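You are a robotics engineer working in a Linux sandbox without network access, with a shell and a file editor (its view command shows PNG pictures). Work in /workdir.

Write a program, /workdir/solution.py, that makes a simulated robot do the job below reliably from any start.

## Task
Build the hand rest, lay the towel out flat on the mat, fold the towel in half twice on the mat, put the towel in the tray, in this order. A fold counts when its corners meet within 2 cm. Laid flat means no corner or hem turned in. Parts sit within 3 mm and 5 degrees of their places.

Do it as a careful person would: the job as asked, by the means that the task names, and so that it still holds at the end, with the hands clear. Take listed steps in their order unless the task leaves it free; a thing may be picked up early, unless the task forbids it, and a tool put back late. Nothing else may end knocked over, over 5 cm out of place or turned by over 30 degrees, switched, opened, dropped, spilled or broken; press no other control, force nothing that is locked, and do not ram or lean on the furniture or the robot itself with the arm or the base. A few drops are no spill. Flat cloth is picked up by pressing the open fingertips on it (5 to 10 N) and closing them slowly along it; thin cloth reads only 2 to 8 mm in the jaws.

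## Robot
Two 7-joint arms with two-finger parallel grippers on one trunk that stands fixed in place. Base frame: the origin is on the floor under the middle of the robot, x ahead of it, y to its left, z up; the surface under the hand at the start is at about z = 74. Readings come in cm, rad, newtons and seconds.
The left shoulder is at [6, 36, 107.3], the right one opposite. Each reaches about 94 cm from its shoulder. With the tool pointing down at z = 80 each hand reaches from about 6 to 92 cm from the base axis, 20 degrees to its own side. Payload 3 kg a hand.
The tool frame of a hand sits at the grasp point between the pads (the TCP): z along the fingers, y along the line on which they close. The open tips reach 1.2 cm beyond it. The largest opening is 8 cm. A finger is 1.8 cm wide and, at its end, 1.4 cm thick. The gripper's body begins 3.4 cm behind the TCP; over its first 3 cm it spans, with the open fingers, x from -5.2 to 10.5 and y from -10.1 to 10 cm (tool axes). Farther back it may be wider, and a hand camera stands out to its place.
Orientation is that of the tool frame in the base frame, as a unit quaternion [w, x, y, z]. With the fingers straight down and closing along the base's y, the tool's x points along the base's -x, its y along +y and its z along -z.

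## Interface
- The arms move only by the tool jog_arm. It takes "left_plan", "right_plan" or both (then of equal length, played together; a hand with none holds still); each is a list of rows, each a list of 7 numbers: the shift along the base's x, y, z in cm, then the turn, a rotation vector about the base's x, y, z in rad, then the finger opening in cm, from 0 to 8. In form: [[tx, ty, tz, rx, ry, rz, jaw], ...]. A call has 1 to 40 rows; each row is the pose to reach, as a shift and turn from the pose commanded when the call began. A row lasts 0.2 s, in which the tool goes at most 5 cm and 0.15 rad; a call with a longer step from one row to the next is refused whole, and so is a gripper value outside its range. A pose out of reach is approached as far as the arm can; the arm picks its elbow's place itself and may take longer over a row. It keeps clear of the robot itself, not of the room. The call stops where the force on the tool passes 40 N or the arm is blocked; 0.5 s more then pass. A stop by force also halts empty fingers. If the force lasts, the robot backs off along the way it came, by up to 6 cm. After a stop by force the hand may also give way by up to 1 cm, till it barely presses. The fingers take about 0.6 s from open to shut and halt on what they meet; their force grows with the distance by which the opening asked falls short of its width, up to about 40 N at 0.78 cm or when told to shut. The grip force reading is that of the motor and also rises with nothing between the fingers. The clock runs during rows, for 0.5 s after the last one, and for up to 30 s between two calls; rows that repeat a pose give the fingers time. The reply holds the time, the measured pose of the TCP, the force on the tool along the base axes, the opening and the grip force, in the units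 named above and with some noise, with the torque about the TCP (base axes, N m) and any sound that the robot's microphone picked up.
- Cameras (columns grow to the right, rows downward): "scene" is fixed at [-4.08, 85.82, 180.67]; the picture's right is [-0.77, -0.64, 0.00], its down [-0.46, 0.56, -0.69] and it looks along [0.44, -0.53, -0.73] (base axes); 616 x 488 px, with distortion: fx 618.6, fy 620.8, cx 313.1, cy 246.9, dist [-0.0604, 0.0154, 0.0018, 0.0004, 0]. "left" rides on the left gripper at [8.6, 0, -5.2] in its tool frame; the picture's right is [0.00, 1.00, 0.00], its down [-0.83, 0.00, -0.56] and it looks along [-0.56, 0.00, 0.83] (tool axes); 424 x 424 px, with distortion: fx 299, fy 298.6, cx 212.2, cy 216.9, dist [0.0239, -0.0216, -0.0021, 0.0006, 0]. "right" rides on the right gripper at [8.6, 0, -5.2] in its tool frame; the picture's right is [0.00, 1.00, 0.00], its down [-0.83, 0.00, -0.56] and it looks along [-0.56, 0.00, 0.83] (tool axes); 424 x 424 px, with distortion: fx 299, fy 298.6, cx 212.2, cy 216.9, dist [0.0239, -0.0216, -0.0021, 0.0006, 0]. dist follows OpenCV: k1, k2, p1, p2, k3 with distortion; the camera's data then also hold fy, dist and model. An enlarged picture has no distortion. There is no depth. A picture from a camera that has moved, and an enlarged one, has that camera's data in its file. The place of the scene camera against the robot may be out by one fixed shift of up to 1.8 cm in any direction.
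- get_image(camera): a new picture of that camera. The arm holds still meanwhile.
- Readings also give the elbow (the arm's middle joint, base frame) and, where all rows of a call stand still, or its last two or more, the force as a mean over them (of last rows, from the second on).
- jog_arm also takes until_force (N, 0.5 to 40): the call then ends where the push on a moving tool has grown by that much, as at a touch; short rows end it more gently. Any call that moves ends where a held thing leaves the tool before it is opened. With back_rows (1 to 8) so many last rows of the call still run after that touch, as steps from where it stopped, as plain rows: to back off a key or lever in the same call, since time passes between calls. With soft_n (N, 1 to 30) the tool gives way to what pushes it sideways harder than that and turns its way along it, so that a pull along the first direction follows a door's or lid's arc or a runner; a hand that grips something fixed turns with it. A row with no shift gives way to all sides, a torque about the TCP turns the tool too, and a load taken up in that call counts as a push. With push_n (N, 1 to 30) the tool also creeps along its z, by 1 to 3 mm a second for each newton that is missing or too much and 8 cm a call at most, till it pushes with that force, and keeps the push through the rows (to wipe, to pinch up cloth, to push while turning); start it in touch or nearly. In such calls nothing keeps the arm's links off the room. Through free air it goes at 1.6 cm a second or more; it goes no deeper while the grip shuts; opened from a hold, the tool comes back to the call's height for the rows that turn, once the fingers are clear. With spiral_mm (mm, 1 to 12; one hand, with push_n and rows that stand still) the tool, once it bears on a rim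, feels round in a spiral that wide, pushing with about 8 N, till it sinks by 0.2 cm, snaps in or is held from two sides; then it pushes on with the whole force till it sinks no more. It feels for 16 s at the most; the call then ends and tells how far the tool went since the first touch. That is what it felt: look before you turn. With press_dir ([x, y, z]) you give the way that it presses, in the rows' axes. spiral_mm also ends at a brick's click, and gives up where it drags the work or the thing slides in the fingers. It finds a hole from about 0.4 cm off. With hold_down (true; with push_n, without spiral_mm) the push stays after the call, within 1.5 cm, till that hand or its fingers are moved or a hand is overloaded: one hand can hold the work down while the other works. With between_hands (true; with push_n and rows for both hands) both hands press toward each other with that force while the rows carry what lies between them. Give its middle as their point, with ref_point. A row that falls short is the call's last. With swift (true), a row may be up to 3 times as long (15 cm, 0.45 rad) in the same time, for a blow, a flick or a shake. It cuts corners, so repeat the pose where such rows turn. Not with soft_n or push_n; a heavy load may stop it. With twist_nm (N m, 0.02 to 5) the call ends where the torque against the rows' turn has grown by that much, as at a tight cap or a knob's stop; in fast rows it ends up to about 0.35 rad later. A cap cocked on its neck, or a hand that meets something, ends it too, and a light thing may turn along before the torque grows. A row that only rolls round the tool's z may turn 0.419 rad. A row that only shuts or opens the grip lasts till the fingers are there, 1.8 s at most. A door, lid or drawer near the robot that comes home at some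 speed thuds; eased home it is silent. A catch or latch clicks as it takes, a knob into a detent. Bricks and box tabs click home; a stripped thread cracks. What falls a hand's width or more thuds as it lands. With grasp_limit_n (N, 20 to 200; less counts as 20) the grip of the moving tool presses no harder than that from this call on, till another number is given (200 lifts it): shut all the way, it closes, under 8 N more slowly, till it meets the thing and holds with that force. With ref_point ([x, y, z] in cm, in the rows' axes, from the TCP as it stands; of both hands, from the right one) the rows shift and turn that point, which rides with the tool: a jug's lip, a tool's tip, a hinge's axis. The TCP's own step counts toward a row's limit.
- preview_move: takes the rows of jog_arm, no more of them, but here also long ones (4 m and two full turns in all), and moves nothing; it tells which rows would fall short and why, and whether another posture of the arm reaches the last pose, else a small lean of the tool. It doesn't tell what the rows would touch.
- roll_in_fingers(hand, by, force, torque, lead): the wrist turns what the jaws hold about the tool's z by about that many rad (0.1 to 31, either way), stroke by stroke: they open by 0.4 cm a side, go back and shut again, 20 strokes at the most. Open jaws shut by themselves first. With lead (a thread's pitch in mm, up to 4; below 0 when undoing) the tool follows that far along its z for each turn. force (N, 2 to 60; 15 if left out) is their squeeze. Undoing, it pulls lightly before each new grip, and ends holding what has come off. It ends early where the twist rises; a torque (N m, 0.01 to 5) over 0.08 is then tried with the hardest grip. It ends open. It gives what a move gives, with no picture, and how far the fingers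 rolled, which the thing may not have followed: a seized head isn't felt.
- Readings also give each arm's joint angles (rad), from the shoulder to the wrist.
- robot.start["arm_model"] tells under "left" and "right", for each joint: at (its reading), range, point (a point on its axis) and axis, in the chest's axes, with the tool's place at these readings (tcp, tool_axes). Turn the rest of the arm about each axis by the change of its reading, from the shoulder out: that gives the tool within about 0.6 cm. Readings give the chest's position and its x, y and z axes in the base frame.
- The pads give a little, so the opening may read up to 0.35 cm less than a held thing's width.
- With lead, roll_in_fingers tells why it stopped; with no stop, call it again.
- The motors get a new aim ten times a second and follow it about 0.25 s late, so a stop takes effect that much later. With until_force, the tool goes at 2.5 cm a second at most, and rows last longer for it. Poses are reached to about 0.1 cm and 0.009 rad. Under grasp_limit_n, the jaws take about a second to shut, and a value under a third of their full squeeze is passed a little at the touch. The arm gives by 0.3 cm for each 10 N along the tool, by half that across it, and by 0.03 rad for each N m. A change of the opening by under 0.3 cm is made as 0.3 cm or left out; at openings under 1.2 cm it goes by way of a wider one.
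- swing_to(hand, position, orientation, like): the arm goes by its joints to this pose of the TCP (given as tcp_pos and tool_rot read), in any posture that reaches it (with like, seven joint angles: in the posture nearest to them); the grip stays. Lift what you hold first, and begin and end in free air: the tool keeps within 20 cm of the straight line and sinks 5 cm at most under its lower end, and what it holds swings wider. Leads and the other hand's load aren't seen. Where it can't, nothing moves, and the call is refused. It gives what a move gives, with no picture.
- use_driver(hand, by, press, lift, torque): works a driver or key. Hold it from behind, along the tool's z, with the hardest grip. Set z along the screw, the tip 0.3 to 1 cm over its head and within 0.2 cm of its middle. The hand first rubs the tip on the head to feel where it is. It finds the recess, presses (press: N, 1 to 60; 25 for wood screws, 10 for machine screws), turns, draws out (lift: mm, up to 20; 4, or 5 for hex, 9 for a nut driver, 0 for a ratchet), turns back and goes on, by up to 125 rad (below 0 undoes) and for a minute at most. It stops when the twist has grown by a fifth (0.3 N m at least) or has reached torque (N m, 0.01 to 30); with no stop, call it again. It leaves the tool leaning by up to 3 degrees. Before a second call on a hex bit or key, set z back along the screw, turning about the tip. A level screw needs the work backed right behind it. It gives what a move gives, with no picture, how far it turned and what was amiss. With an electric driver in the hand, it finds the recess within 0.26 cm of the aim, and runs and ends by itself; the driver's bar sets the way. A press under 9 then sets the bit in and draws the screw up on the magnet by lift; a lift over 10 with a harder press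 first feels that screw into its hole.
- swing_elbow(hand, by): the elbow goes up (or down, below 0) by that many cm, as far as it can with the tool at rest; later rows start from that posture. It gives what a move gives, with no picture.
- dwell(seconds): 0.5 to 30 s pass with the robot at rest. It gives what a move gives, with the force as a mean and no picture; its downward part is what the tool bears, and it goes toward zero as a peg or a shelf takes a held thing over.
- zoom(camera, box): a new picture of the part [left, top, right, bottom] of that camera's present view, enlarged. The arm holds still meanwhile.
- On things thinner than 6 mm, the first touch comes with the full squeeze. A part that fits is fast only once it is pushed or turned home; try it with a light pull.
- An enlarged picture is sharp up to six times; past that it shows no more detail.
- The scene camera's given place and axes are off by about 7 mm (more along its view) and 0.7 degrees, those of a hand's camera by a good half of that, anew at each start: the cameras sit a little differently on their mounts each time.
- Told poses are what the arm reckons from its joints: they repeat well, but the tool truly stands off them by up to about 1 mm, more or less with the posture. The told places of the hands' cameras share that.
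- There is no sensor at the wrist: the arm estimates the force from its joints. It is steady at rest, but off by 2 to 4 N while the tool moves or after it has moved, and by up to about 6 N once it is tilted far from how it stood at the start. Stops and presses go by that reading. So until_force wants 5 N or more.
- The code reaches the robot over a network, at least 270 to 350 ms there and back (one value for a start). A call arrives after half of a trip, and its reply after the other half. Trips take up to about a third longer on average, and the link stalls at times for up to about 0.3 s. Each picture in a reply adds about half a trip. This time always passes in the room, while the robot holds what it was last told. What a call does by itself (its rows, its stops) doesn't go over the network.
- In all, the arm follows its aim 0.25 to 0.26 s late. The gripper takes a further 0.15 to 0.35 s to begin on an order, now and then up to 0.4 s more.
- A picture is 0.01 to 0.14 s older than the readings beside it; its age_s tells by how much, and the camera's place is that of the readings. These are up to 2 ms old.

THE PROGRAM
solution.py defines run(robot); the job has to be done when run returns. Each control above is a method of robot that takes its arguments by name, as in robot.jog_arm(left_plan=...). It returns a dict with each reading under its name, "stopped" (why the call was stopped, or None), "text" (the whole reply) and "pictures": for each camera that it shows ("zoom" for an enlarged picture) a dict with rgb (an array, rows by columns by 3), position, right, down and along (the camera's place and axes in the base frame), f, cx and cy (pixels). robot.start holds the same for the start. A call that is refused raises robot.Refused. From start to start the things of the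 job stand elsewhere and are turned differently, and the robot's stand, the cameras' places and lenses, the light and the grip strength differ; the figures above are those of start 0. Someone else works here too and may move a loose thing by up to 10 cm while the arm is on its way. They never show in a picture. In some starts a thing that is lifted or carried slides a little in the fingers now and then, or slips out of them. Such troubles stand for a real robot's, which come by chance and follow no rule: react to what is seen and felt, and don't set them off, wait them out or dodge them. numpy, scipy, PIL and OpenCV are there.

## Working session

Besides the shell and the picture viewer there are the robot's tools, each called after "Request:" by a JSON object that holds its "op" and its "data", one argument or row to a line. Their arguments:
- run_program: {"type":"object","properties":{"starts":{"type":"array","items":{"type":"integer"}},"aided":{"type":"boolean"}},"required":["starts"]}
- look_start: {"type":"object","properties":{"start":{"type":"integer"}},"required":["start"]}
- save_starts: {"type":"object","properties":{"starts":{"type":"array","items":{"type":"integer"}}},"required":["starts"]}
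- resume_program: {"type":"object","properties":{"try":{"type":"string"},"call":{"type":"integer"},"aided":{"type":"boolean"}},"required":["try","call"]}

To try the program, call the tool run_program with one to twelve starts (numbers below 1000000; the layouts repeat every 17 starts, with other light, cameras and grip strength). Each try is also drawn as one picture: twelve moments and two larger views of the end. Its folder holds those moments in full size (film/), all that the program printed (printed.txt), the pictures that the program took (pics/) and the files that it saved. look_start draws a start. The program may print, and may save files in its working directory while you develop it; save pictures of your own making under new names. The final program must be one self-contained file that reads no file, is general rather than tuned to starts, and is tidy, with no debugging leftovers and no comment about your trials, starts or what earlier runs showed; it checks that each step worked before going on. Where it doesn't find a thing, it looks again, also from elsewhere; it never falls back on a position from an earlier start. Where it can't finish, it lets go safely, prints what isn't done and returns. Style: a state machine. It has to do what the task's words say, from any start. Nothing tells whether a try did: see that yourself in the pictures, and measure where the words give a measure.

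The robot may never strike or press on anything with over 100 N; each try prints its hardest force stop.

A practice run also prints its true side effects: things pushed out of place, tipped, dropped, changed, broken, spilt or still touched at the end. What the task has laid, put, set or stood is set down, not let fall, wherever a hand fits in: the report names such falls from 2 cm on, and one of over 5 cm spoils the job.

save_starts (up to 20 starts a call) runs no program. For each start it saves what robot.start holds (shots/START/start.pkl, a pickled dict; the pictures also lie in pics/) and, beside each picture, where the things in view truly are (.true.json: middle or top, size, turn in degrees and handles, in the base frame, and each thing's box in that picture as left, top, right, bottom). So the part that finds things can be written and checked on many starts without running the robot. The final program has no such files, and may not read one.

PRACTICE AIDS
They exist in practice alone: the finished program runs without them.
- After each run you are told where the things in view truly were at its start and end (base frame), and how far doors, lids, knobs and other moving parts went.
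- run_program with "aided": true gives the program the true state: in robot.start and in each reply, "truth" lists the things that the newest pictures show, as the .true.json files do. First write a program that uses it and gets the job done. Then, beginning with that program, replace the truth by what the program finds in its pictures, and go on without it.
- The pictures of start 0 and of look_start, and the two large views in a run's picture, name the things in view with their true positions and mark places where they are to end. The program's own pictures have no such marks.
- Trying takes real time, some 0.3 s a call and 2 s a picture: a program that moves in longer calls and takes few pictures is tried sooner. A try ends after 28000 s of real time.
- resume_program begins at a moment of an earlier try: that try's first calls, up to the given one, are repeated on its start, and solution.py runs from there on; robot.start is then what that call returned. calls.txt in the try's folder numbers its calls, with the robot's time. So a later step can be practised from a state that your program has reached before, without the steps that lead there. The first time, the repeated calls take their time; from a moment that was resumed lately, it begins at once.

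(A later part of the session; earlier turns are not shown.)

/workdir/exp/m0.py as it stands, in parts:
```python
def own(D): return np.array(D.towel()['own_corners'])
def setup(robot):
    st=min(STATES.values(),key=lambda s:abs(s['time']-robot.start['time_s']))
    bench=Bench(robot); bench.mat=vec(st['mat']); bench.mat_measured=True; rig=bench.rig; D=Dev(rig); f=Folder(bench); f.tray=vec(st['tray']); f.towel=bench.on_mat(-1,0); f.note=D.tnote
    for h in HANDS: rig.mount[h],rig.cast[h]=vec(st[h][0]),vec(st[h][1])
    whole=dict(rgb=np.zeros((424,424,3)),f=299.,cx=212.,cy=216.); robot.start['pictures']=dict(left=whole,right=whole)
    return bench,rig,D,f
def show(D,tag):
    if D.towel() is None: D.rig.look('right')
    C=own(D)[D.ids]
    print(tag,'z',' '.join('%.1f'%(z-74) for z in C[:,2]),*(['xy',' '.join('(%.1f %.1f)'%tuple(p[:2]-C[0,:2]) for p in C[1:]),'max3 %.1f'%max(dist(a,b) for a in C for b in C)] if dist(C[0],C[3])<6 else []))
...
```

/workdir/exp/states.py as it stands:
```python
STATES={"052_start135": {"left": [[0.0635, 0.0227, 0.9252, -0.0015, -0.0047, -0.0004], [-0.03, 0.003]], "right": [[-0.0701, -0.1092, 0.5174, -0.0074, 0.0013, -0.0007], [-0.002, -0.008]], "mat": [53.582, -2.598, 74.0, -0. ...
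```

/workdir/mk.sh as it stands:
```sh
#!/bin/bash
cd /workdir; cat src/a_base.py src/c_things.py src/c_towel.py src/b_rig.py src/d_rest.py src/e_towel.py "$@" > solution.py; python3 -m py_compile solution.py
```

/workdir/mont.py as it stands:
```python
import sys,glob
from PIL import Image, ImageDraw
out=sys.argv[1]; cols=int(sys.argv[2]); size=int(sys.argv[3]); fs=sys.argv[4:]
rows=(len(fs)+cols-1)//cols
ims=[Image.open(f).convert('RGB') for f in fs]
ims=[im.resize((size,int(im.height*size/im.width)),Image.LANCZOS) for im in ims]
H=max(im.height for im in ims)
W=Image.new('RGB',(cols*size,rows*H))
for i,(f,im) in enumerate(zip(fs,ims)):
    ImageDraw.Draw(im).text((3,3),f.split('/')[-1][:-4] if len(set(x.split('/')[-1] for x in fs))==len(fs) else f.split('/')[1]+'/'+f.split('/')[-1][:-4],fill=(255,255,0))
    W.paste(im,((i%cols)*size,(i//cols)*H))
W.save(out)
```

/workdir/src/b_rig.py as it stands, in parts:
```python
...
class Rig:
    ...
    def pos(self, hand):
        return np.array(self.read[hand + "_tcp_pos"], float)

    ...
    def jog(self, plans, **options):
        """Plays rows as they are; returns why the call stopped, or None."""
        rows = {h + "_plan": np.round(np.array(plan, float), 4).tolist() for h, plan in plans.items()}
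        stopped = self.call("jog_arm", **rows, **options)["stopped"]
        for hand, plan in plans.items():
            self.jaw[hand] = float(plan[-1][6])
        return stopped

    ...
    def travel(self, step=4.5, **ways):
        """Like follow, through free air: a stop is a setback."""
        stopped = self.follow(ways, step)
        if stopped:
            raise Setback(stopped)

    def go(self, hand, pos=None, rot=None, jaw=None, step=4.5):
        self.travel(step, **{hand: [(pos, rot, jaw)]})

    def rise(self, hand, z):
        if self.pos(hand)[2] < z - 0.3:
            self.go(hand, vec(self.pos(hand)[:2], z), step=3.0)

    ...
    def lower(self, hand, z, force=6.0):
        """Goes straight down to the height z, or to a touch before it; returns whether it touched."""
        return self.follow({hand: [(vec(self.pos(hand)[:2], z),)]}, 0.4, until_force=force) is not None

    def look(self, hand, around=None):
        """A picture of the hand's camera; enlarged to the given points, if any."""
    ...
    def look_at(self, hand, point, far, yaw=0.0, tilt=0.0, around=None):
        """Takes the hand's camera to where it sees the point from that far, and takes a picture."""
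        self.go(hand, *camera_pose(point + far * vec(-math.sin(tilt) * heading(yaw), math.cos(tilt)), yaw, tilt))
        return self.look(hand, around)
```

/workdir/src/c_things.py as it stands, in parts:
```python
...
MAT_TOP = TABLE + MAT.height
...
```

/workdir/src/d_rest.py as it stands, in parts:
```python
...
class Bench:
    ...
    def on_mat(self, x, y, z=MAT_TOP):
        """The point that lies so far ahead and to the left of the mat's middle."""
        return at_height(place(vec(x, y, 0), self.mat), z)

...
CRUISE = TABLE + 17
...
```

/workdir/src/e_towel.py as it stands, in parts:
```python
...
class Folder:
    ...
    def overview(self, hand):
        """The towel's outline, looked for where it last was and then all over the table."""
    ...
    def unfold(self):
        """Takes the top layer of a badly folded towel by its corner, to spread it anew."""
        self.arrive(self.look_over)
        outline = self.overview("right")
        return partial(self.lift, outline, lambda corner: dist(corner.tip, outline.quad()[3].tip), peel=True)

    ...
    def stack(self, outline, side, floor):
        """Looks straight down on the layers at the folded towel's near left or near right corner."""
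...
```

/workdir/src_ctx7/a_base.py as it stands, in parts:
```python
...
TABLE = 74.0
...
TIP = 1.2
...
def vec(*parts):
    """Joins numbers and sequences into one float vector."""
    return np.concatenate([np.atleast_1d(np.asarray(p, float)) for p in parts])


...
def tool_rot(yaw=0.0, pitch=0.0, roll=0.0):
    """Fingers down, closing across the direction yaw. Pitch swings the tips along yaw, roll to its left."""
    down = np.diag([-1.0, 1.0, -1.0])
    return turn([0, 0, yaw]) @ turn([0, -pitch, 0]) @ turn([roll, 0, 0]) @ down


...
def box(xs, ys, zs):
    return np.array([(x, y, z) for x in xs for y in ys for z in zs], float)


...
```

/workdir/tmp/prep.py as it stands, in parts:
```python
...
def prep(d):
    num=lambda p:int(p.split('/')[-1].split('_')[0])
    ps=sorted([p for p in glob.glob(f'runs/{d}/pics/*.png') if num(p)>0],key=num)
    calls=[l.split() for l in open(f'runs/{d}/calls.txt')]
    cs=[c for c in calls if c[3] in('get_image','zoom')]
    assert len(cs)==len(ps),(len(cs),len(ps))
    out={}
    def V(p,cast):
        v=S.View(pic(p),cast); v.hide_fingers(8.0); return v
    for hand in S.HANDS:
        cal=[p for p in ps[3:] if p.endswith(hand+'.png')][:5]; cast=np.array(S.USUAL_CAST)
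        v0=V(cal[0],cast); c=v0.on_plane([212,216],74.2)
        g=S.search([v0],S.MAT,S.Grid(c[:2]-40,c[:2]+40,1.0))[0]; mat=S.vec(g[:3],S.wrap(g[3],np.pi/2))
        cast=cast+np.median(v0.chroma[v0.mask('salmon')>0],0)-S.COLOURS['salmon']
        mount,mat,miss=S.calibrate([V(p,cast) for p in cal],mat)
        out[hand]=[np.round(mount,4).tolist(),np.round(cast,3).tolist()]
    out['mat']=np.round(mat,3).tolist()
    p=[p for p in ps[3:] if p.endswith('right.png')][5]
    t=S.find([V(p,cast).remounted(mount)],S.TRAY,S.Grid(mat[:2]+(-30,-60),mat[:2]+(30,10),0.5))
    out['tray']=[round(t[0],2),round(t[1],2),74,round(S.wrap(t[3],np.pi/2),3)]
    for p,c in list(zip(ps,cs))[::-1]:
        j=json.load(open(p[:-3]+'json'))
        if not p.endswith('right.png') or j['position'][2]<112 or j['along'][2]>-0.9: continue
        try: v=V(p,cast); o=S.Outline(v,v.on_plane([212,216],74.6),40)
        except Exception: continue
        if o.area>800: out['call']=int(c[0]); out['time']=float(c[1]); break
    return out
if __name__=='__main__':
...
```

Request:
{"op": "run_program", "data": {
  "starts": [136,137,138,139,140,153,154,155,156,157,170,171]
}}

```text
start 136: the program ran to its end; ended at 1060 s after 458 calls; force stops 2, the hardest at 40 N; side effects: none; picture: runs/055_start136/film.png
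truly, at the start (base frame, cm): hand rest foot middle [67.7, 39.2, 75.4], turned 112.0 degrees; hand rest leg middle [37.1, 35.8, 77.1], turned -129.0 degrees; hand rest leg middle [49.1, 50.5, 77.1], turned -24.0 degrees; hand rest cradle middle [46.1, 36.1, 75.3], turned 99.0 degrees; hand rest cushion middle [55.4, 37.7, 75.5], turned -90.0 degrees; towel middle [73.8, -25.1, 76.2], its own corners [[65.0, -31.0, 74.7], [72.3, -21.9, 74.3], [71.6, -10.2, 75.7], [85.7, -30.1, 74.8]], 34% lying open; mat top [53.5, 7.4, 74.2], turned 90.0 degrees; tray top [45.8, -25.0, 74.4], turned -93.0 degrees; tray middle [45.8, -25.0, 75.1], turned -93.0 degrees
truly, at the end (base frame, cm): hand rest foot middle [62.3, 45.9, 75.4], turned 21.0 degrees; hand rest leg middle [68.6, 48.3, 78.5], turned 141.0 degrees; hand rest leg middle [55.9, 43.5, 78.5], turned -113.0 degrees; hand rest cradle middle [62.3, 46.0, 81.7], turned 21.0 degrees; hand rest cushion middle [62.4, 46.0, 83.7], turned -159.0 degrees; towel middle [45.6, -24.6, 75.6], its own corners [[38.8, -16.9, 75.8], [38.7, -18.1, 77.0], [39.5, -17.1, 74.7], [39.3, -16.8, 75.3]], 26% lying open; mat top [53.5, 7.4, 74.2], turned 90.0 degrees; tray top [45.8, -25.1, 74.4], turned -93.0 degrees
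truly, parts that move: light switch rocker turns from -7 (shut) to 7 (open) degrees: 7 at the start, 7 to 7 on the way, 7 at the end; door lever turns from 0 (shut) to 40 (open) degrees: -0 at the start, -0 to -0 on the way, -0 at the end
Looking again: the cushion does not go into its place
Looking again: the cushion does not go into its place
The job is done.

start 137: the program ran to its end; ended at 1383 s after 591 calls; force stops 2, the hardest at 40 N; side effects: none; picture: runs/055_start137/film.png
truly, at the start (base frame, cm): hand rest foot middle [64.4, 28.5, 75.4], turned -90.0 degrees; hand rest leg middle [37.5, 34.6, 77.1], turned 75.0 degrees; hand rest leg middle [37.3, 18.7, 77.1], turned -68.0 degrees; hand rest cradle middle [47.0, 28.7, 75.3], turned -93.0 degrees; hand rest cushion middle [55.8, 29.7, 75.5], turned -85.0 degrees; towel middle [77.6, -28.7, 76.1], its own corners [[70.6, -37.5, 76.2], [75.8, -26.9, 74.2], [70.7, -23.8, 74.8], [82.7, -33.2, 77.6]], 27% lying open; mat top [53.5, -2.6, 74.2], turned 90.0 degrees; tray top [46.6, -34.2, 74.4], turned -91.0 degrees; tray middle [46.6, -34.2, 75.1], turned -91.0 degrees
truly, at the end (base frame, cm): hand rest foot middle [62.2, 35.4, 75.4], turned -162.0 degrees; hand rest leg middle [55.8, 33.3, 78.5], turned -137.0 degrees; hand rest cradle middle [62.2, 35.4, 81.7], turned -161.0 degrees; hand rest cushion middle [62.1, 35.4, 83.7], turned -161.0 degrees; towel middle [46.5, -33.9, 75.6], its own corners [[39.6, -27.5, 76.8], [39.8, -26.1, 75.7], [40.0, -26.5, 75.2], [39.8, -26.8, 74.7]], 27% lying open; mat top [53.5, -2.6, 74.2], turned 90.0 degrees; tray top [46.7, -34.2, 74.4], turned -91.0 degrees; tray middle [46.7, -34.2, 75.1], turned -91.0 degrees
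Looking again: the cradle has been moved
The job is done.

start 138: the program ran to its end; ended at 815 s after 373 calls; force stops 0; side effects: none; picture: runs/055_start138/film.png
truly, at the start (base frame, cm): hand rest foot middle [59.9, 25.0, 75.4], turned -85.0 degrees; hand rest leg middle [29.7, 30.0, 77.1], turned -113.0 degrees; hand rest leg middle [32.2, 13.2, 77.1], turned -89.0 degrees; hand rest cradle middle [39.5, 26.4, 75.3], turned 110.0 degrees; hand rest cushion middle [51.1, 25.8, 75.5], turned -90.0 degrees; towel middle [69.5, -41.5, 76.1], its own corners [[63.6, -51.1, 77.2], [67.3, -39.6, 74.3], [63.7, -37.3, 74.5], [76.0, -46.3, 77.4]], 27% lying open; mat top [48.5, -7.6, 74.2], turned 90.0 degrees; tray top [41.7, -38.3, 74.4], turned -96.0 degrees; hand rest leaflet middle [79.3, 1.2, 87.3], turned -86.0 degrees; tray middle [41.7, -38.3, 75.1], turned -96.0 degrees; light switch rocker middle [98.4, 20.0, 119.3], turned to 7.0 degrees (shut -7.0, open 7.0)
truly, at the end (base frame, cm): hand rest foot middle [57.3, 30.4, 75.4], turned -162.0 degrees; hand rest leg middle [63.8, 32.6, 78.5], turned 174.0 degrees; hand rest leg middle [50.9, 28.3, 78.5], turned -164.0 degrees; hand rest cradle middle [57.3, 30.4, 81.7], turned 19.0 degrees; hand rest cushion middle [57.2, 30.4, 83.7], turned -161.0 degrees; towel middle [42.2, -38.0, 75.6], its own corners [[36.7, -29.4, 74.7], [37.0, -29.4, 75.7], [36.8, -29.6, 76.2], [36.3, -30.7, 76.7]], 26% lying open; mat top [48.5, -7.6, 74.2], turned 90.0 degrees; tray top [41.7, -38.3, 74.4], turned -96.0 degrees; tray middle [41.7, -38.3, 75.1], turned -96.0 degrees
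truly, parts that move: light switch rocker turns from -7 (shut) to 7 (open) degrees: 7 at the start, 7 to 7 on the way, 7 at the end
Looking again: the right arm falls short
The job is done.

start 139: the program ran to its end; ended at 815 s after 367 calls; force stops 0; side effects: none; picture: runs/055_start139/film.png
truly, at the start (base frame, cm): hand rest foot middle [66.9, 39.7, 75.4], turned 82.0 degrees; hand rest leg middle [38.4, 39.9, 77.1], turned -93.0 degrees; hand rest leg middle [36.8, 35.4, 77.1], turned -175.0 degrees; hand rest cradle middle [45.4, 37.9, 75.3], turned -96.0 degrees; hand rest cushion middle [56.2, 36.3, 75.5], turned -92.0 degrees; towel middle [66.9, -26.7, 76.4], its own corners [[60.0, -35.4, 74.3], [61.4, -26.7, 75.2], [66.8, -13.1, 74.9], [80.4, -33.0, 74.3]], 36% lying open; mat top [53.5, 7.4, 74.2], turned 90.0 degrees; tray top [50.4, -22.8, 74.4], turned -89.0 degrees; tray middle [50.4, -22.8, 75.1], turned -89.0 degrees
truly, at the end (base frame, cm): hand rest foot middle [62.2, 45.4, 75.4], turned 18.0 degrees; hand rest leg middle [68.7, 47.6, 78.5], turned 162.0 degrees; hand rest leg middle [55.8, 43.3, 78.5], turned 123.0 degrees; hand rest cradle middle [62.2, 45.5, 81.7], turned -162.0 degrees; hand rest cushion middle [62.1, 45.5, 83.7], turned -162.0 degrees; towel middle [50.6, -22.3, 75.7], its own corners [[43.5, -14.9, 75.9], [43.6, -16.1, 77.1], [43.7, -15.5, 74.7], [43.5, -15.1, 75.3]], 25% lying open; mat top [53.5, 7.4, 74.2], turned 90.0 degrees; tray top [50.7, -22.7, 74.4], turned -89.0 degrees
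Looking again: stopped in row 13 (right hand): the held thing left the tool; the commanded pose is now the measured one
The job is done.

start 140: the program ran to its end; ended at 993 s after 455 calls; force stops 0; side effects: none; picture: runs/055_start140/film.png
truly, at the start (base frame, cm): hand rest foot middle [71.9, 32.4, 75.5], turned 71.0 degrees; hand rest leg middle [38.8, 27.4, 77.1], turned -44.0 degrees; hand rest leg middle [36.8, 38.9, 77.1], turned 43.0 degrees; hand rest cradle middle [46.2, 37.3, 75.3], turned -87.0 degrees; hand rest cushion middle [57.7, 40.3, 75.5], turned -70.0 degrees; towel middle [68.0, -17.7, 76.0], its own corners [[58.9, -26.4, 75.1], [66.2, -15.4, 74.3], [60.0, -7.9, 74.7], [83.4, -20.2, 74.3]], 35% lying open; mat top [53.5, 7.4, 74.2], turned 90.0 degrees; tray top [45.4, -25.1, 74.4], turned -88.0 degrees; tray middle [45.4, -25.1, 75.1], turned -88.0 degrees
truly, at the end (base frame, cm): hand rest foot middle [62.8, 44.8, 75.4], turned 14.0 degrees; hand rest leg middle [69.5, 46.4, 78.5], turned -105.0 degrees; hand rest leg middle [56.2, 43.2, 78.5], turned -15.0 degrees; hand rest cradle middle [62.9, 44.8, 81.7], turned -166.0 degrees; hand rest cushion middle [63.0, 44.9, 83.7], turned -166.0 degrees; towel middle [44.7, -25.2, 75.6], its own corners [[36.8, -19.7, 76.8], [37.1, -18.9, 74.7], [37.2, -18.6, 75.2], [36.7, -19.1, 75.7]], 26% lying open; mat top [53.5, 7.4, 74.2], turned 90.0 degrees; tray top [45.4, -25.1, 74.4], turned -88.0 degrees
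Looking again: the cushion has been moved
The job is done.

start 153: the program ran to its end; ended at 1609 s after 679 calls; force stops 1, the hardest at 40 N; side effects: none; picture: runs/055_start153/film.png
truly, at the start (base frame, cm): hand rest foot middle [67.7, 39.2, 75.4], turned 112.0 degrees; hand rest leg middle [37.1, 35.9, 77.1], turned -129.0 degrees; hand rest leg middle [49.1, 50.5, 77.1], turned -24.0 degrees; hand rest cradle middle [46.1, 36.1, 75.3], turned 99.0 degrees; hand rest cushion middle [55.4, 37.7, 75.5], turned -90.0 degrees; towel middle [73.8, -25.1, 76.2], its own corners [[65.0, -31.0, 74.7], [72.4, -21.8, 74.3], [71.6, -10.2, 75.7], [85.7, -30.1, 74.8]], 34% lying open; mat top [53.5, 7.4, 74.2], turned 90.0 degrees; tray top [45.8, -25.0, 74.4], turned -93.0 degrees; tray middle [45.8, -25.0, 75.1], turned -93.0 degrees
truly, at the end (base frame, cm): hand rest foot middle [62.5, 45.4, 75.4], turned 19.0 degrees; hand rest leg middle [69.0, 47.6, 78.5], turned 142.0 degrees; hand rest leg middle [56.1, 43.2, 78.5], turned -114.0 degrees; hand rest cradle middle [62.5, 45.5, 81.7], turned 19.0 degrees; hand rest cushion middle [62.6, 45.4, 83.7], turned -161.0 degrees; towel middle [45.5, -24.6, 75.7], its own corners [[38.8, -17.1, 75.4], [38.5, -17.8, 74.7], [38.4, -18.2, 76.5], [38.4, -17.1, 75.9]], 26% lying open; mat top [53.5, 7.4, 74.2], turned 90.0 degrees; tray top [45.8, -25.0, 74.4], turned -93.0 degrees
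truly, parts that move: light switch rocker turns from -7 (shut) to 7 (open) degrees: 7 at the start, 7 to 7 on the way, 7 at the end
Looking again: the pinch did not take the corner
Looking again: the pinch did not take the edge
The job is done.

start 154: the program ran to its end; ended at 1447 s after 621 calls; force stops 0; side effects: none; picture: runs/055_start154/film.png
truly, at the start (base frame, cm): hand rest foot middle [64.4, 28.5, 75.4], turned -90.0 degrees; hand rest leg middle [37.5, 34.6, 77.1], turned 75.0 degrees; hand rest cradle middle [47.0, 28.7, 75.3], turned -93.0 degrees; hand rest cushion middle [55.8, 29.7, 75.5], turned -85.0 degrees; towel middle [77.6, -28.7, 76.1], its own corners [[70.6, -37.5, 76.2], [75.8, -26.9, 74.2], [70.7, -23.8, 74.8], [82.7, -33.2, 77.6]], 27% lying open; mat top [53.5, -2.6, 74.2], turned 90.0 degrees; tray top [46.6, -34.2, 74.4], turned -91.0 degrees; tray middle [46.6, -34.2, 75.1], turned -91.0 degrees; hand rest leaflet middle [85.3, 11.0, 87.3], turned -76.0 degrees
truly, at the end (base frame, cm): hand rest foot middle [62.4, 35.4, 75.4], turned -162.0 degrees; hand rest leg middle [68.8, 37.5, 78.5], turned 6.0 degrees; hand rest leg middle [55.9, 33.2, 78.5], turned -136.0 degrees; hand rest cradle middle [62.4, 35.4, 81.7], turned -161.0 degrees; hand rest cushion middle [62.5, 35.3, 83.7], turned -161.0 degrees; towel middle [46.4, -33.9, 75.6], its own corners [[39.7, -26.6, 74.7], [39.7, -27.6, 76.4], [39.6, -26.3, 75.8], [39.7, -26.3, 75.3]], 26% lying open; mat top [53.5, -2.6, 74.2], turned 90.0 degrees; tray top [46.6, -34.2, 74.4], turned -91.0 degrees; tray middle [46.6, -34.2, 75.1], turned -91.0 degrees
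truly, parts that move: light switch rocker turns from -7 (shut) to 7 (open) degrees: 7 at the start, 7 to 7 on the way, 7 at the end; door lever turns from 0 (shut) to 40 (open) degrees: -0 at the start, -0 to -0 on the way, -0 at the end
Looking again: the cradle has been moved
Looking again: the pinch did not take the edge
The job is done.

start 155: the program ran to its end; ended at 1635 s after 684 calls; force stops 0; side effects: none; picture: runs/055_start155/film.png
truly, at the start (base frame, cm): hand rest foot middle [59.9, 25.1, 75.4], turned -85.0 degrees; hand rest leg middle [29.7, 30.1, 77.1], turned -113.0 degrees; hand rest leg middle [32.2, 13.2, 77.1], turned -89.0 degrees; hand rest cradle middle [39.5, 26.4, 75.3], turned 110.0 degrees; hand rest cushion middle [51.1, 25.9, 75.5], turned -90.0 degrees; towel middle [69.6, -41.5, 76.1], its own corners [[63.6, -51.1, 77.2], [67.3, -39.6, 74.3], [63.7, -37.3, 74.5], [76.0, -46.3, 77.4]], 27% lying open; mat top [48.5, -7.6, 74.2], turned 90.0 degrees; tray middle [41.7, -38.3, 75.1], turned -96.0 degrees; hand rest leaflet middle [79.3, 1.2, 87.3], turned -86.0 degrees
truly, at the end (base frame, cm): hand rest foot middle [57.9, 30.4, 75.4], turned -161.0 degrees; hand rest leg middle [64.3, 32.6, 78.5], turned 175.0 degrees; hand rest leg middle [51.5, 28.2, 78.5], turned -162.0 degrees; hand rest cradle middle [57.9, 30.3, 81.7], turned 19.0 degrees; hand rest cushion middle [57.9, 30.4, 83.7], turned -161.0 degrees; towel middle [41.5, -38.5, 75.6], its own corners [[35.6, -30.2, 76.0], [35.8, -30.1, 75.4], [35.8, -30.5, 74.7], [35.6, -31.3, 77.1]], 26% lying open; mat top [48.5, -7.6, 74.2], turned 90.0 degrees; tray top [41.7, -38.3, 74.4], turned -96.0 degrees; tray middle [41.7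, -38.3, 75.1], turned -96.0 degrees
Looking again: the fingers found nothing to press on
Looking again: stopped in row 4 (left hand): the held thing left the tool; the commanded pose is now the measured one
The job is done.

start 156: the program ran to its end; ended at 924 s after 399 calls; force stops 0; side effects: none; picture: runs/055_start156/film.png
truly, at the start (base frame, cm): hand rest foot middle [66.9, 39.7, 75.4], turned 82.0 degrees; hand rest leg middle [38.4, 39.9, 77.1], turned -93.0 degrees; hand rest leg middle [36.8, 35.4, 77.1], turned -175.0 degrees; hand rest cradle middle [45.4, 37.9, 75.3], turned -96.0 degrees; hand rest cushion middle [56.2, 36.3, 75.5], turned -92.0 degrees; towel middle [66.9, -26.7, 76.4], its own corners [[60.0, -35.4, 74.3], [61.4, -26.7, 75.2], [66.8, -13.1, 74.9], [80.4, -33.0, 74.3]], 36% lying open; mat top [53.5, 7.4, 74.2], turned 90.0 degrees; tray top [50.4, -22.8, 74.4], turned -89.0 degrees; tray middle [50.4, -22.8, 75.1], turned -89.0 degrees; hand rest leaflet middle [91.6, 23.4, 87.3], turned -90.0 degrees
truly, at the end (base frame, cm): hand rest foot middle [62.6, 45.5, 75.4], turned 18.0 degrees; hand rest leg middle [69.0, 47.6, 78.5], turned 163.0 degrees; hand rest leg middle [56.1, 43.3, 78.5], turned 123.0 degrees; hand rest cradle middle [62.6, 45.5, 81.7], turned -162.0 degrees; hand rest cushion middle [62.6, 45.6, 83.7], turned -162.0 degrees; towel middle [51.6, -21.5, 75.7], its own corners [[44.9, -14.1, 75.3], [49.9, -16.9, 75.7], [44.6, -15.1, 76.7], [44.7, -14.6, 74.7]], 25% lying open; mat top [53.5, 7.4, 74.2], turned 90.0 degrees; tray top [51.4, -21.8, 74.4], turned -89.0 degrees
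truly, parts that move: light switch rocker turns from -7 (shut) to 7 (open) degrees: 7 at the start, 7 to 7 on the way, 7 at the end
The job is done.

start 157: the program ran to its end; ended at 1291 s after 536 calls; force stops 0; side effects: none; picture: runs/055_start157/film.png
truly, at the start (base frame, cm): hand rest foot middle [71.9, 32.4, 75.5], turned 71.0 degrees; hand rest leg middle [38.8, 27.4, 77.1], turned -44.0 degrees; hand rest leg middle [36.8, 38.9, 77.1], turned 43.0 degrees; hand rest cradle middle [46.2, 37.3, 75.3], turned -87.0 degrees; hand rest cushion middle [57.7, 40.3, 75.5], turned -70.0 degrees; towel middle [68.0, -17.7, 76.0], its own corners [[58.9, -26.4, 75.1], [66.2, -15.4, 74.3], [60.0, -7.9, 74.7], [83.4, -20.2, 74.3]], 35% lying open; mat top [53.5, 7.4, 74.2], turned 90.0 degrees; tray top [45.4, -25.1, 74.4], turned -88.0 degrees; tray middle [45.4, -25.1, 75.1], turned -88.0 degrees; hand rest leaflet middle [91.1, 22.6, 87.3], turned -91.0 degrees
truly, at the end (base frame, cm): hand rest foot middle [62.9, 44.8, 75.4], turned 14.0 degrees; hand rest leg middle [69.5, 46.5, 78.5], turned -103.0 degrees; hand rest leg middle [56.4, 43.1, 78.5], turned -13.0 degrees; hand rest cradle middle [63.0, 44.8, 81.7], turned -165.0 degrees; hand rest cushion middle [63.1, 44.7, 83.7], turned -165.0 degrees; towel middle [45.2, -25.6, 75.6], its own corners [[38.1, -18.6, 75.2], [37.9, -19.1, 74.8], [37.8, -19.5, 76.5], [37.9, -18.3, 75.8]], 26% lying open; mat top [53.5, 7.4, 74.2], turned 90.0 degrees; tray top [45.4, -25.1, 74.4], turned -88.0 degrees
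truly, parts that move: light switch rocker turns from -7 (shut) to 7 (open) degrees: 7 at the start, 7 to 7 on the way, 7 at the end
The job is done.

start 170: the program ran to its end; ended at 1319 s after 557 calls; force stops 1, the hardest at 40 N; side effects: none; picture: runs/055_start170/film.png
truly, at the start (base frame, cm): hand rest foot middle [67.7, 39.2, 75.4], turned 112.0 degrees; hand rest leg middle [37.1, 35.8, 77.1], turned -129.0 degrees; hand rest leg middle [49.1, 50.5, 77.1], turned -24.0 degrees; hand rest cradle middle [46.1, 36.1, 75.3], turned 99.0 degrees; hand rest cushion middle [55.4, 37.7, 75.5], turned -90.0 degrees; towel middle [73.8, -25.1, 76.2], its own corners [[65.0, -31.0, 74.7], [72.3, -21.9, 74.3], [71.6, -10.2, 75.7], [85.7, -30.1, 74.8]], 34% lying open; mat top [53.5, 7.4, 74.2], turned 90.0 degrees; tray top [45.8, -25.0, 74.4], turned -93.0 degrees; tray middle [45.8, -25.0, 75.1], turned -93.0 degrees; hand rest leaflet middle [90.6, 13.3, 87.3], turned -85.0 degrees
truly, at the end (base frame, cm): hand rest foot middle [62.3, 45.4, 75.4], turned 19.0 degrees; hand rest leg middle [68.7, 47.6, 78.5], turned 142.0 degrees; hand rest leg middle [55.9, 43.2, 78.5], turned -114.0 degrees; hand rest cradle middle [62.2, 45.4, 81.7], turned 19.0 degrees; hand rest cushion middle [62.2, 45.4, 83.7], turned -161.0 degrees; towel middle [45.8, -24.6, 75.7], its own corners [[39.0, -18.2, 76.6], [38.8, -17.4, 75.7], [39.4, -17.0, 75.4], [39.4, -17.2, 74.8]], 26% lying open; mat top [53.5, 7.4, 74.2], turned 90.0 degrees; tray top [45.8, -25.0, 74.4], turned -93.0 degrees
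The job is done.

start 171: the program ran to its end; ended at 1069 s after 488 calls; force stops 2, the hardest at 40 N; side effects: none; picture: runs/055_start171/film.png
truly, at the start (base frame, cm): hand rest foot middle [64.4, 28.5, 75.4], turned -90.0 degrees; hand rest leg middle [37.5, 34.6, 77.1], turned 75.0 degrees; hand rest leg middle [37.3, 18.7, 77.1], turned -68.0 degrees; hand rest cradle middle [47.0, 28.7, 75.3], turned -93.0 degrees; hand rest cushion middle [55.8, 29.7, 75.5], turned -85.0 degrees; towel middle [77.6, -28.8, 76.1], its own corners [[70.6, -37.5, 76.2], [75.8, -26.9, 74.2], [70.7, -23.9, 74.8], [82.7, -33.2, 77.6]], 27% lying open; mat top [53.5, -2.6, 74.2], turned 90.0 degrees; tray top [46.6, -34.2, 74.4], turned -91.0 degrees; tray middle [46.6, -34.2, 75.1], turned -91.0 degrees; hand rest leaflet middle [85.3, 11.0, 87.3], turned -76.0 degrees
truly, at the end (base frame, cm): hand rest foot middle [62.4, 35.4, 75.4], turned -162.0 degrees; hand rest leg middle [68.8, 37.6, 78.5], turned 5.0 degrees; hand rest leg middle [55.9, 33.2, 78.5], turned -136.0 degrees; hand rest cradle middle [62.4, 35.4, 81.7], turned -161.0 degrees; hand rest cushion middle [62.4, 35.4, 83.7], turned -161.0 degrees; towel middle [46.3, -34.1, 75.7], its own corners [[39.4, -26.8, 75.3], [38.9, -27.0, 75.7], [39.3, -28.0, 76.4], [39.6, -27.1, 74.7]], 26% lying open; mat top [53.5, -2.6, 74.2], turned 90.0 degrees; tray top [46.6, -34.2, 74.4], turned -91.0 degrees; tray middle [46.6, -34.2, 75.1], turned -91.0 degrees
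The job is done.
```

```bash
cd /workdir
cmp solution.py final_v4.py; ls runs/055_start156/pics | grep png | sort -n | tail -24 | tr '\n' ' '; python3 mont.py tmp/a.png 5 310 $(ls runs/055_start156/pics/*.png | sort -t/ -k4 -n | tail -21 | head -15); python3 mont.py tmp/b.png 3 500 $(ls runs/055_start137/pics/*.png | sort -t/ -k4 -n | tail -4 | head -3)
```

```text
307_right.png 326_right.png 330_left.png 339_right.png 356_right.png 379_right.png 382_zoom.png 385_zoom.png 387_right.png 400_right.png 403_zoom.png 410_zoom.png 413_right.png 416_right.png 418_right.png 431_right.png 433_right.png 436_zoom.png 438_right.png 442_left.png 444_left.png 446_left.png 448_left.png 450_left.png 
```

View /workdir/tmp/a.png

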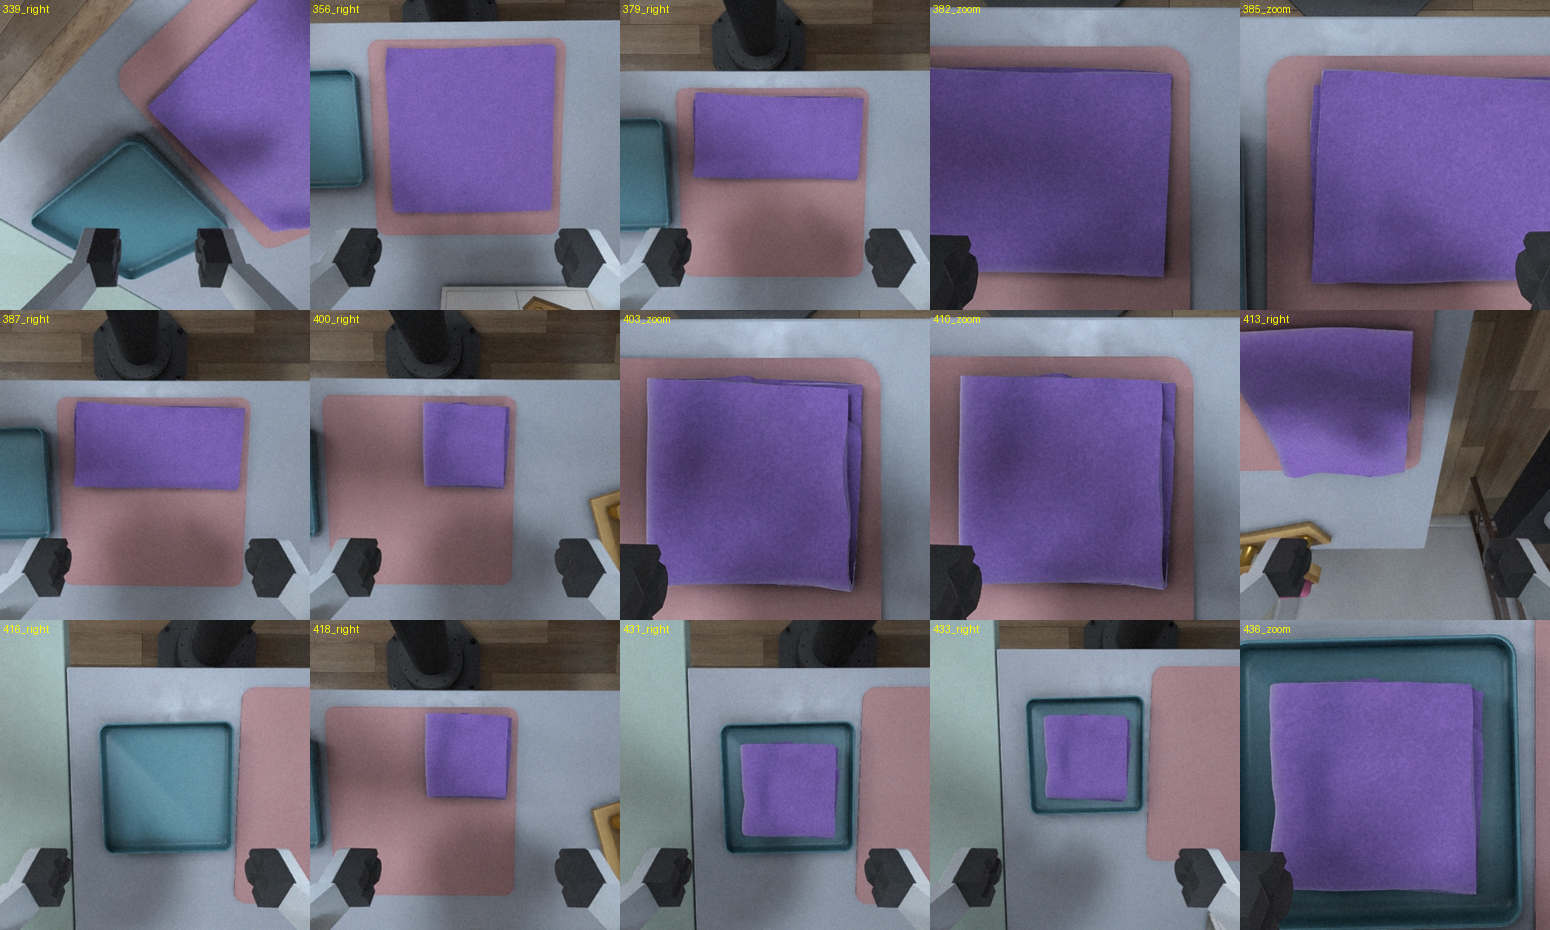

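View /workdir/tmp/b.png

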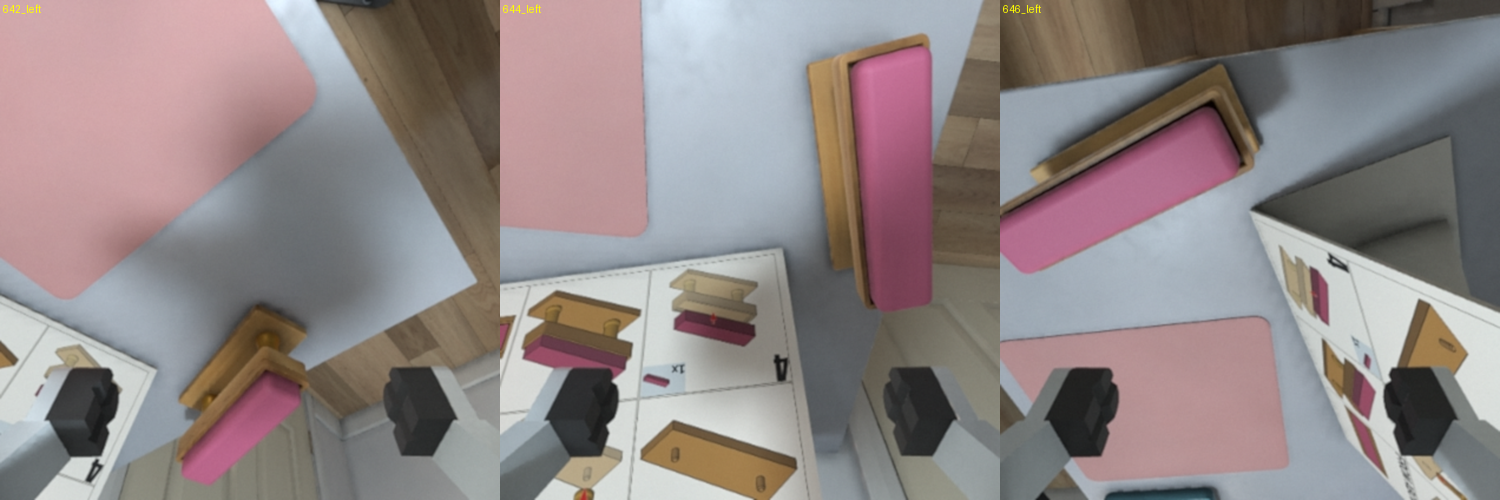

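```bash
cd /workdir
python3 - <<'E'
s=open('tmp/prep.py').read()
a=s.index("    for p,c in list(zip(ps,cs))[::-1]:"); b=s.index("    return out")
s=s[:a]+'''    zs=[(p,c) for p,c in zip(ps,cs) if p.endswith('zoom.png')]
    p,c=zs[-2]; out['call']=int(c[0]); out['time']=float(c[1])
'''+s[b:]
open('tmp/prep2.py','w').write(s)
E
python3 tmp/prep2.py 055_start156 055_start139 055_start138
cat > exp/m2.py <<'E'
def feel(rig,point):
    rig.travel(3.0,right=[(vec(point,max(rig.pos('right')[2],TABLE+5)) if rig.pos('right')[2]<TABLE+8 else vec(point,TABLE+10),tool_rot(),0.0),(vec(point,TABLE+5),)])
    rig.lower('right',MAT_TOP); z=rig.pos('right')[2]-TIP-MAT_TOP; F=rig.read['right_wrist_force'][2]
    rig.jog({'right':[np.zeros(7)]*8},push_n=6,press_dir=[0,0,-1]); z2=rig.pos('right')[2]-TIP-MAT_TOP; F2=rig.read['right_wrist_force'][2]
    rig.go('right',vec(point,TABLE+5.5),step=1.0)
    return '%.2f/%.1f %.2f/%.1f'%(z,F,z2,F2)
def run(robot):
    bench,rig,D,f=setup(robot); f.towel=bench.on_mat(-8,8); D.state='x'
    o=f.overview('right'); D.ids=np.argsort(own(D)[:,2]); show(D,'start')
    st=f.stack(o,'left',MAT_TOP); print('top',st.top)
    for a,b in ((7,6),(1.5,2),(2,2.5),(3,3.5),(4,2),(2,5),(7,6),(2,2.5)):
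        print((a,b),feel(rig,st.top+vec(a,b)@st.axes))
    rig.rise('right',CRUISE); rig.go('right',jaw=8.0); rig.look('right'); show(D,'end')
    p=st.top; rig.look_at('right',vec(p+(1,-2),75.5),20,-0.6,1.2,vec(p+(1,-2),75.5)+box((-4,4),(-5,5),(-2,3)))
E
./mk.sh exp/harness.py exp/states.py exp/m0.py exp/m2.py
```

```text
055_start156 359 833.3 [53.581, 7.298, 74.0, 0.0] [np.float64(50.37), np.float64(-22.91), 74, np.float64(0.024)]
055_start139 327 726.1 [53.552, 7.519, 74.0, 0.002] [np.float64(50.36), np.float64(-22.71), 74, np.float64(0.026)]
055_start138 334 731.4 [48.672, -7.598, 74.0, -0.001] [np.float64(41.77), np.float64(-38.31), 74, np.float64(-0.112)]
```

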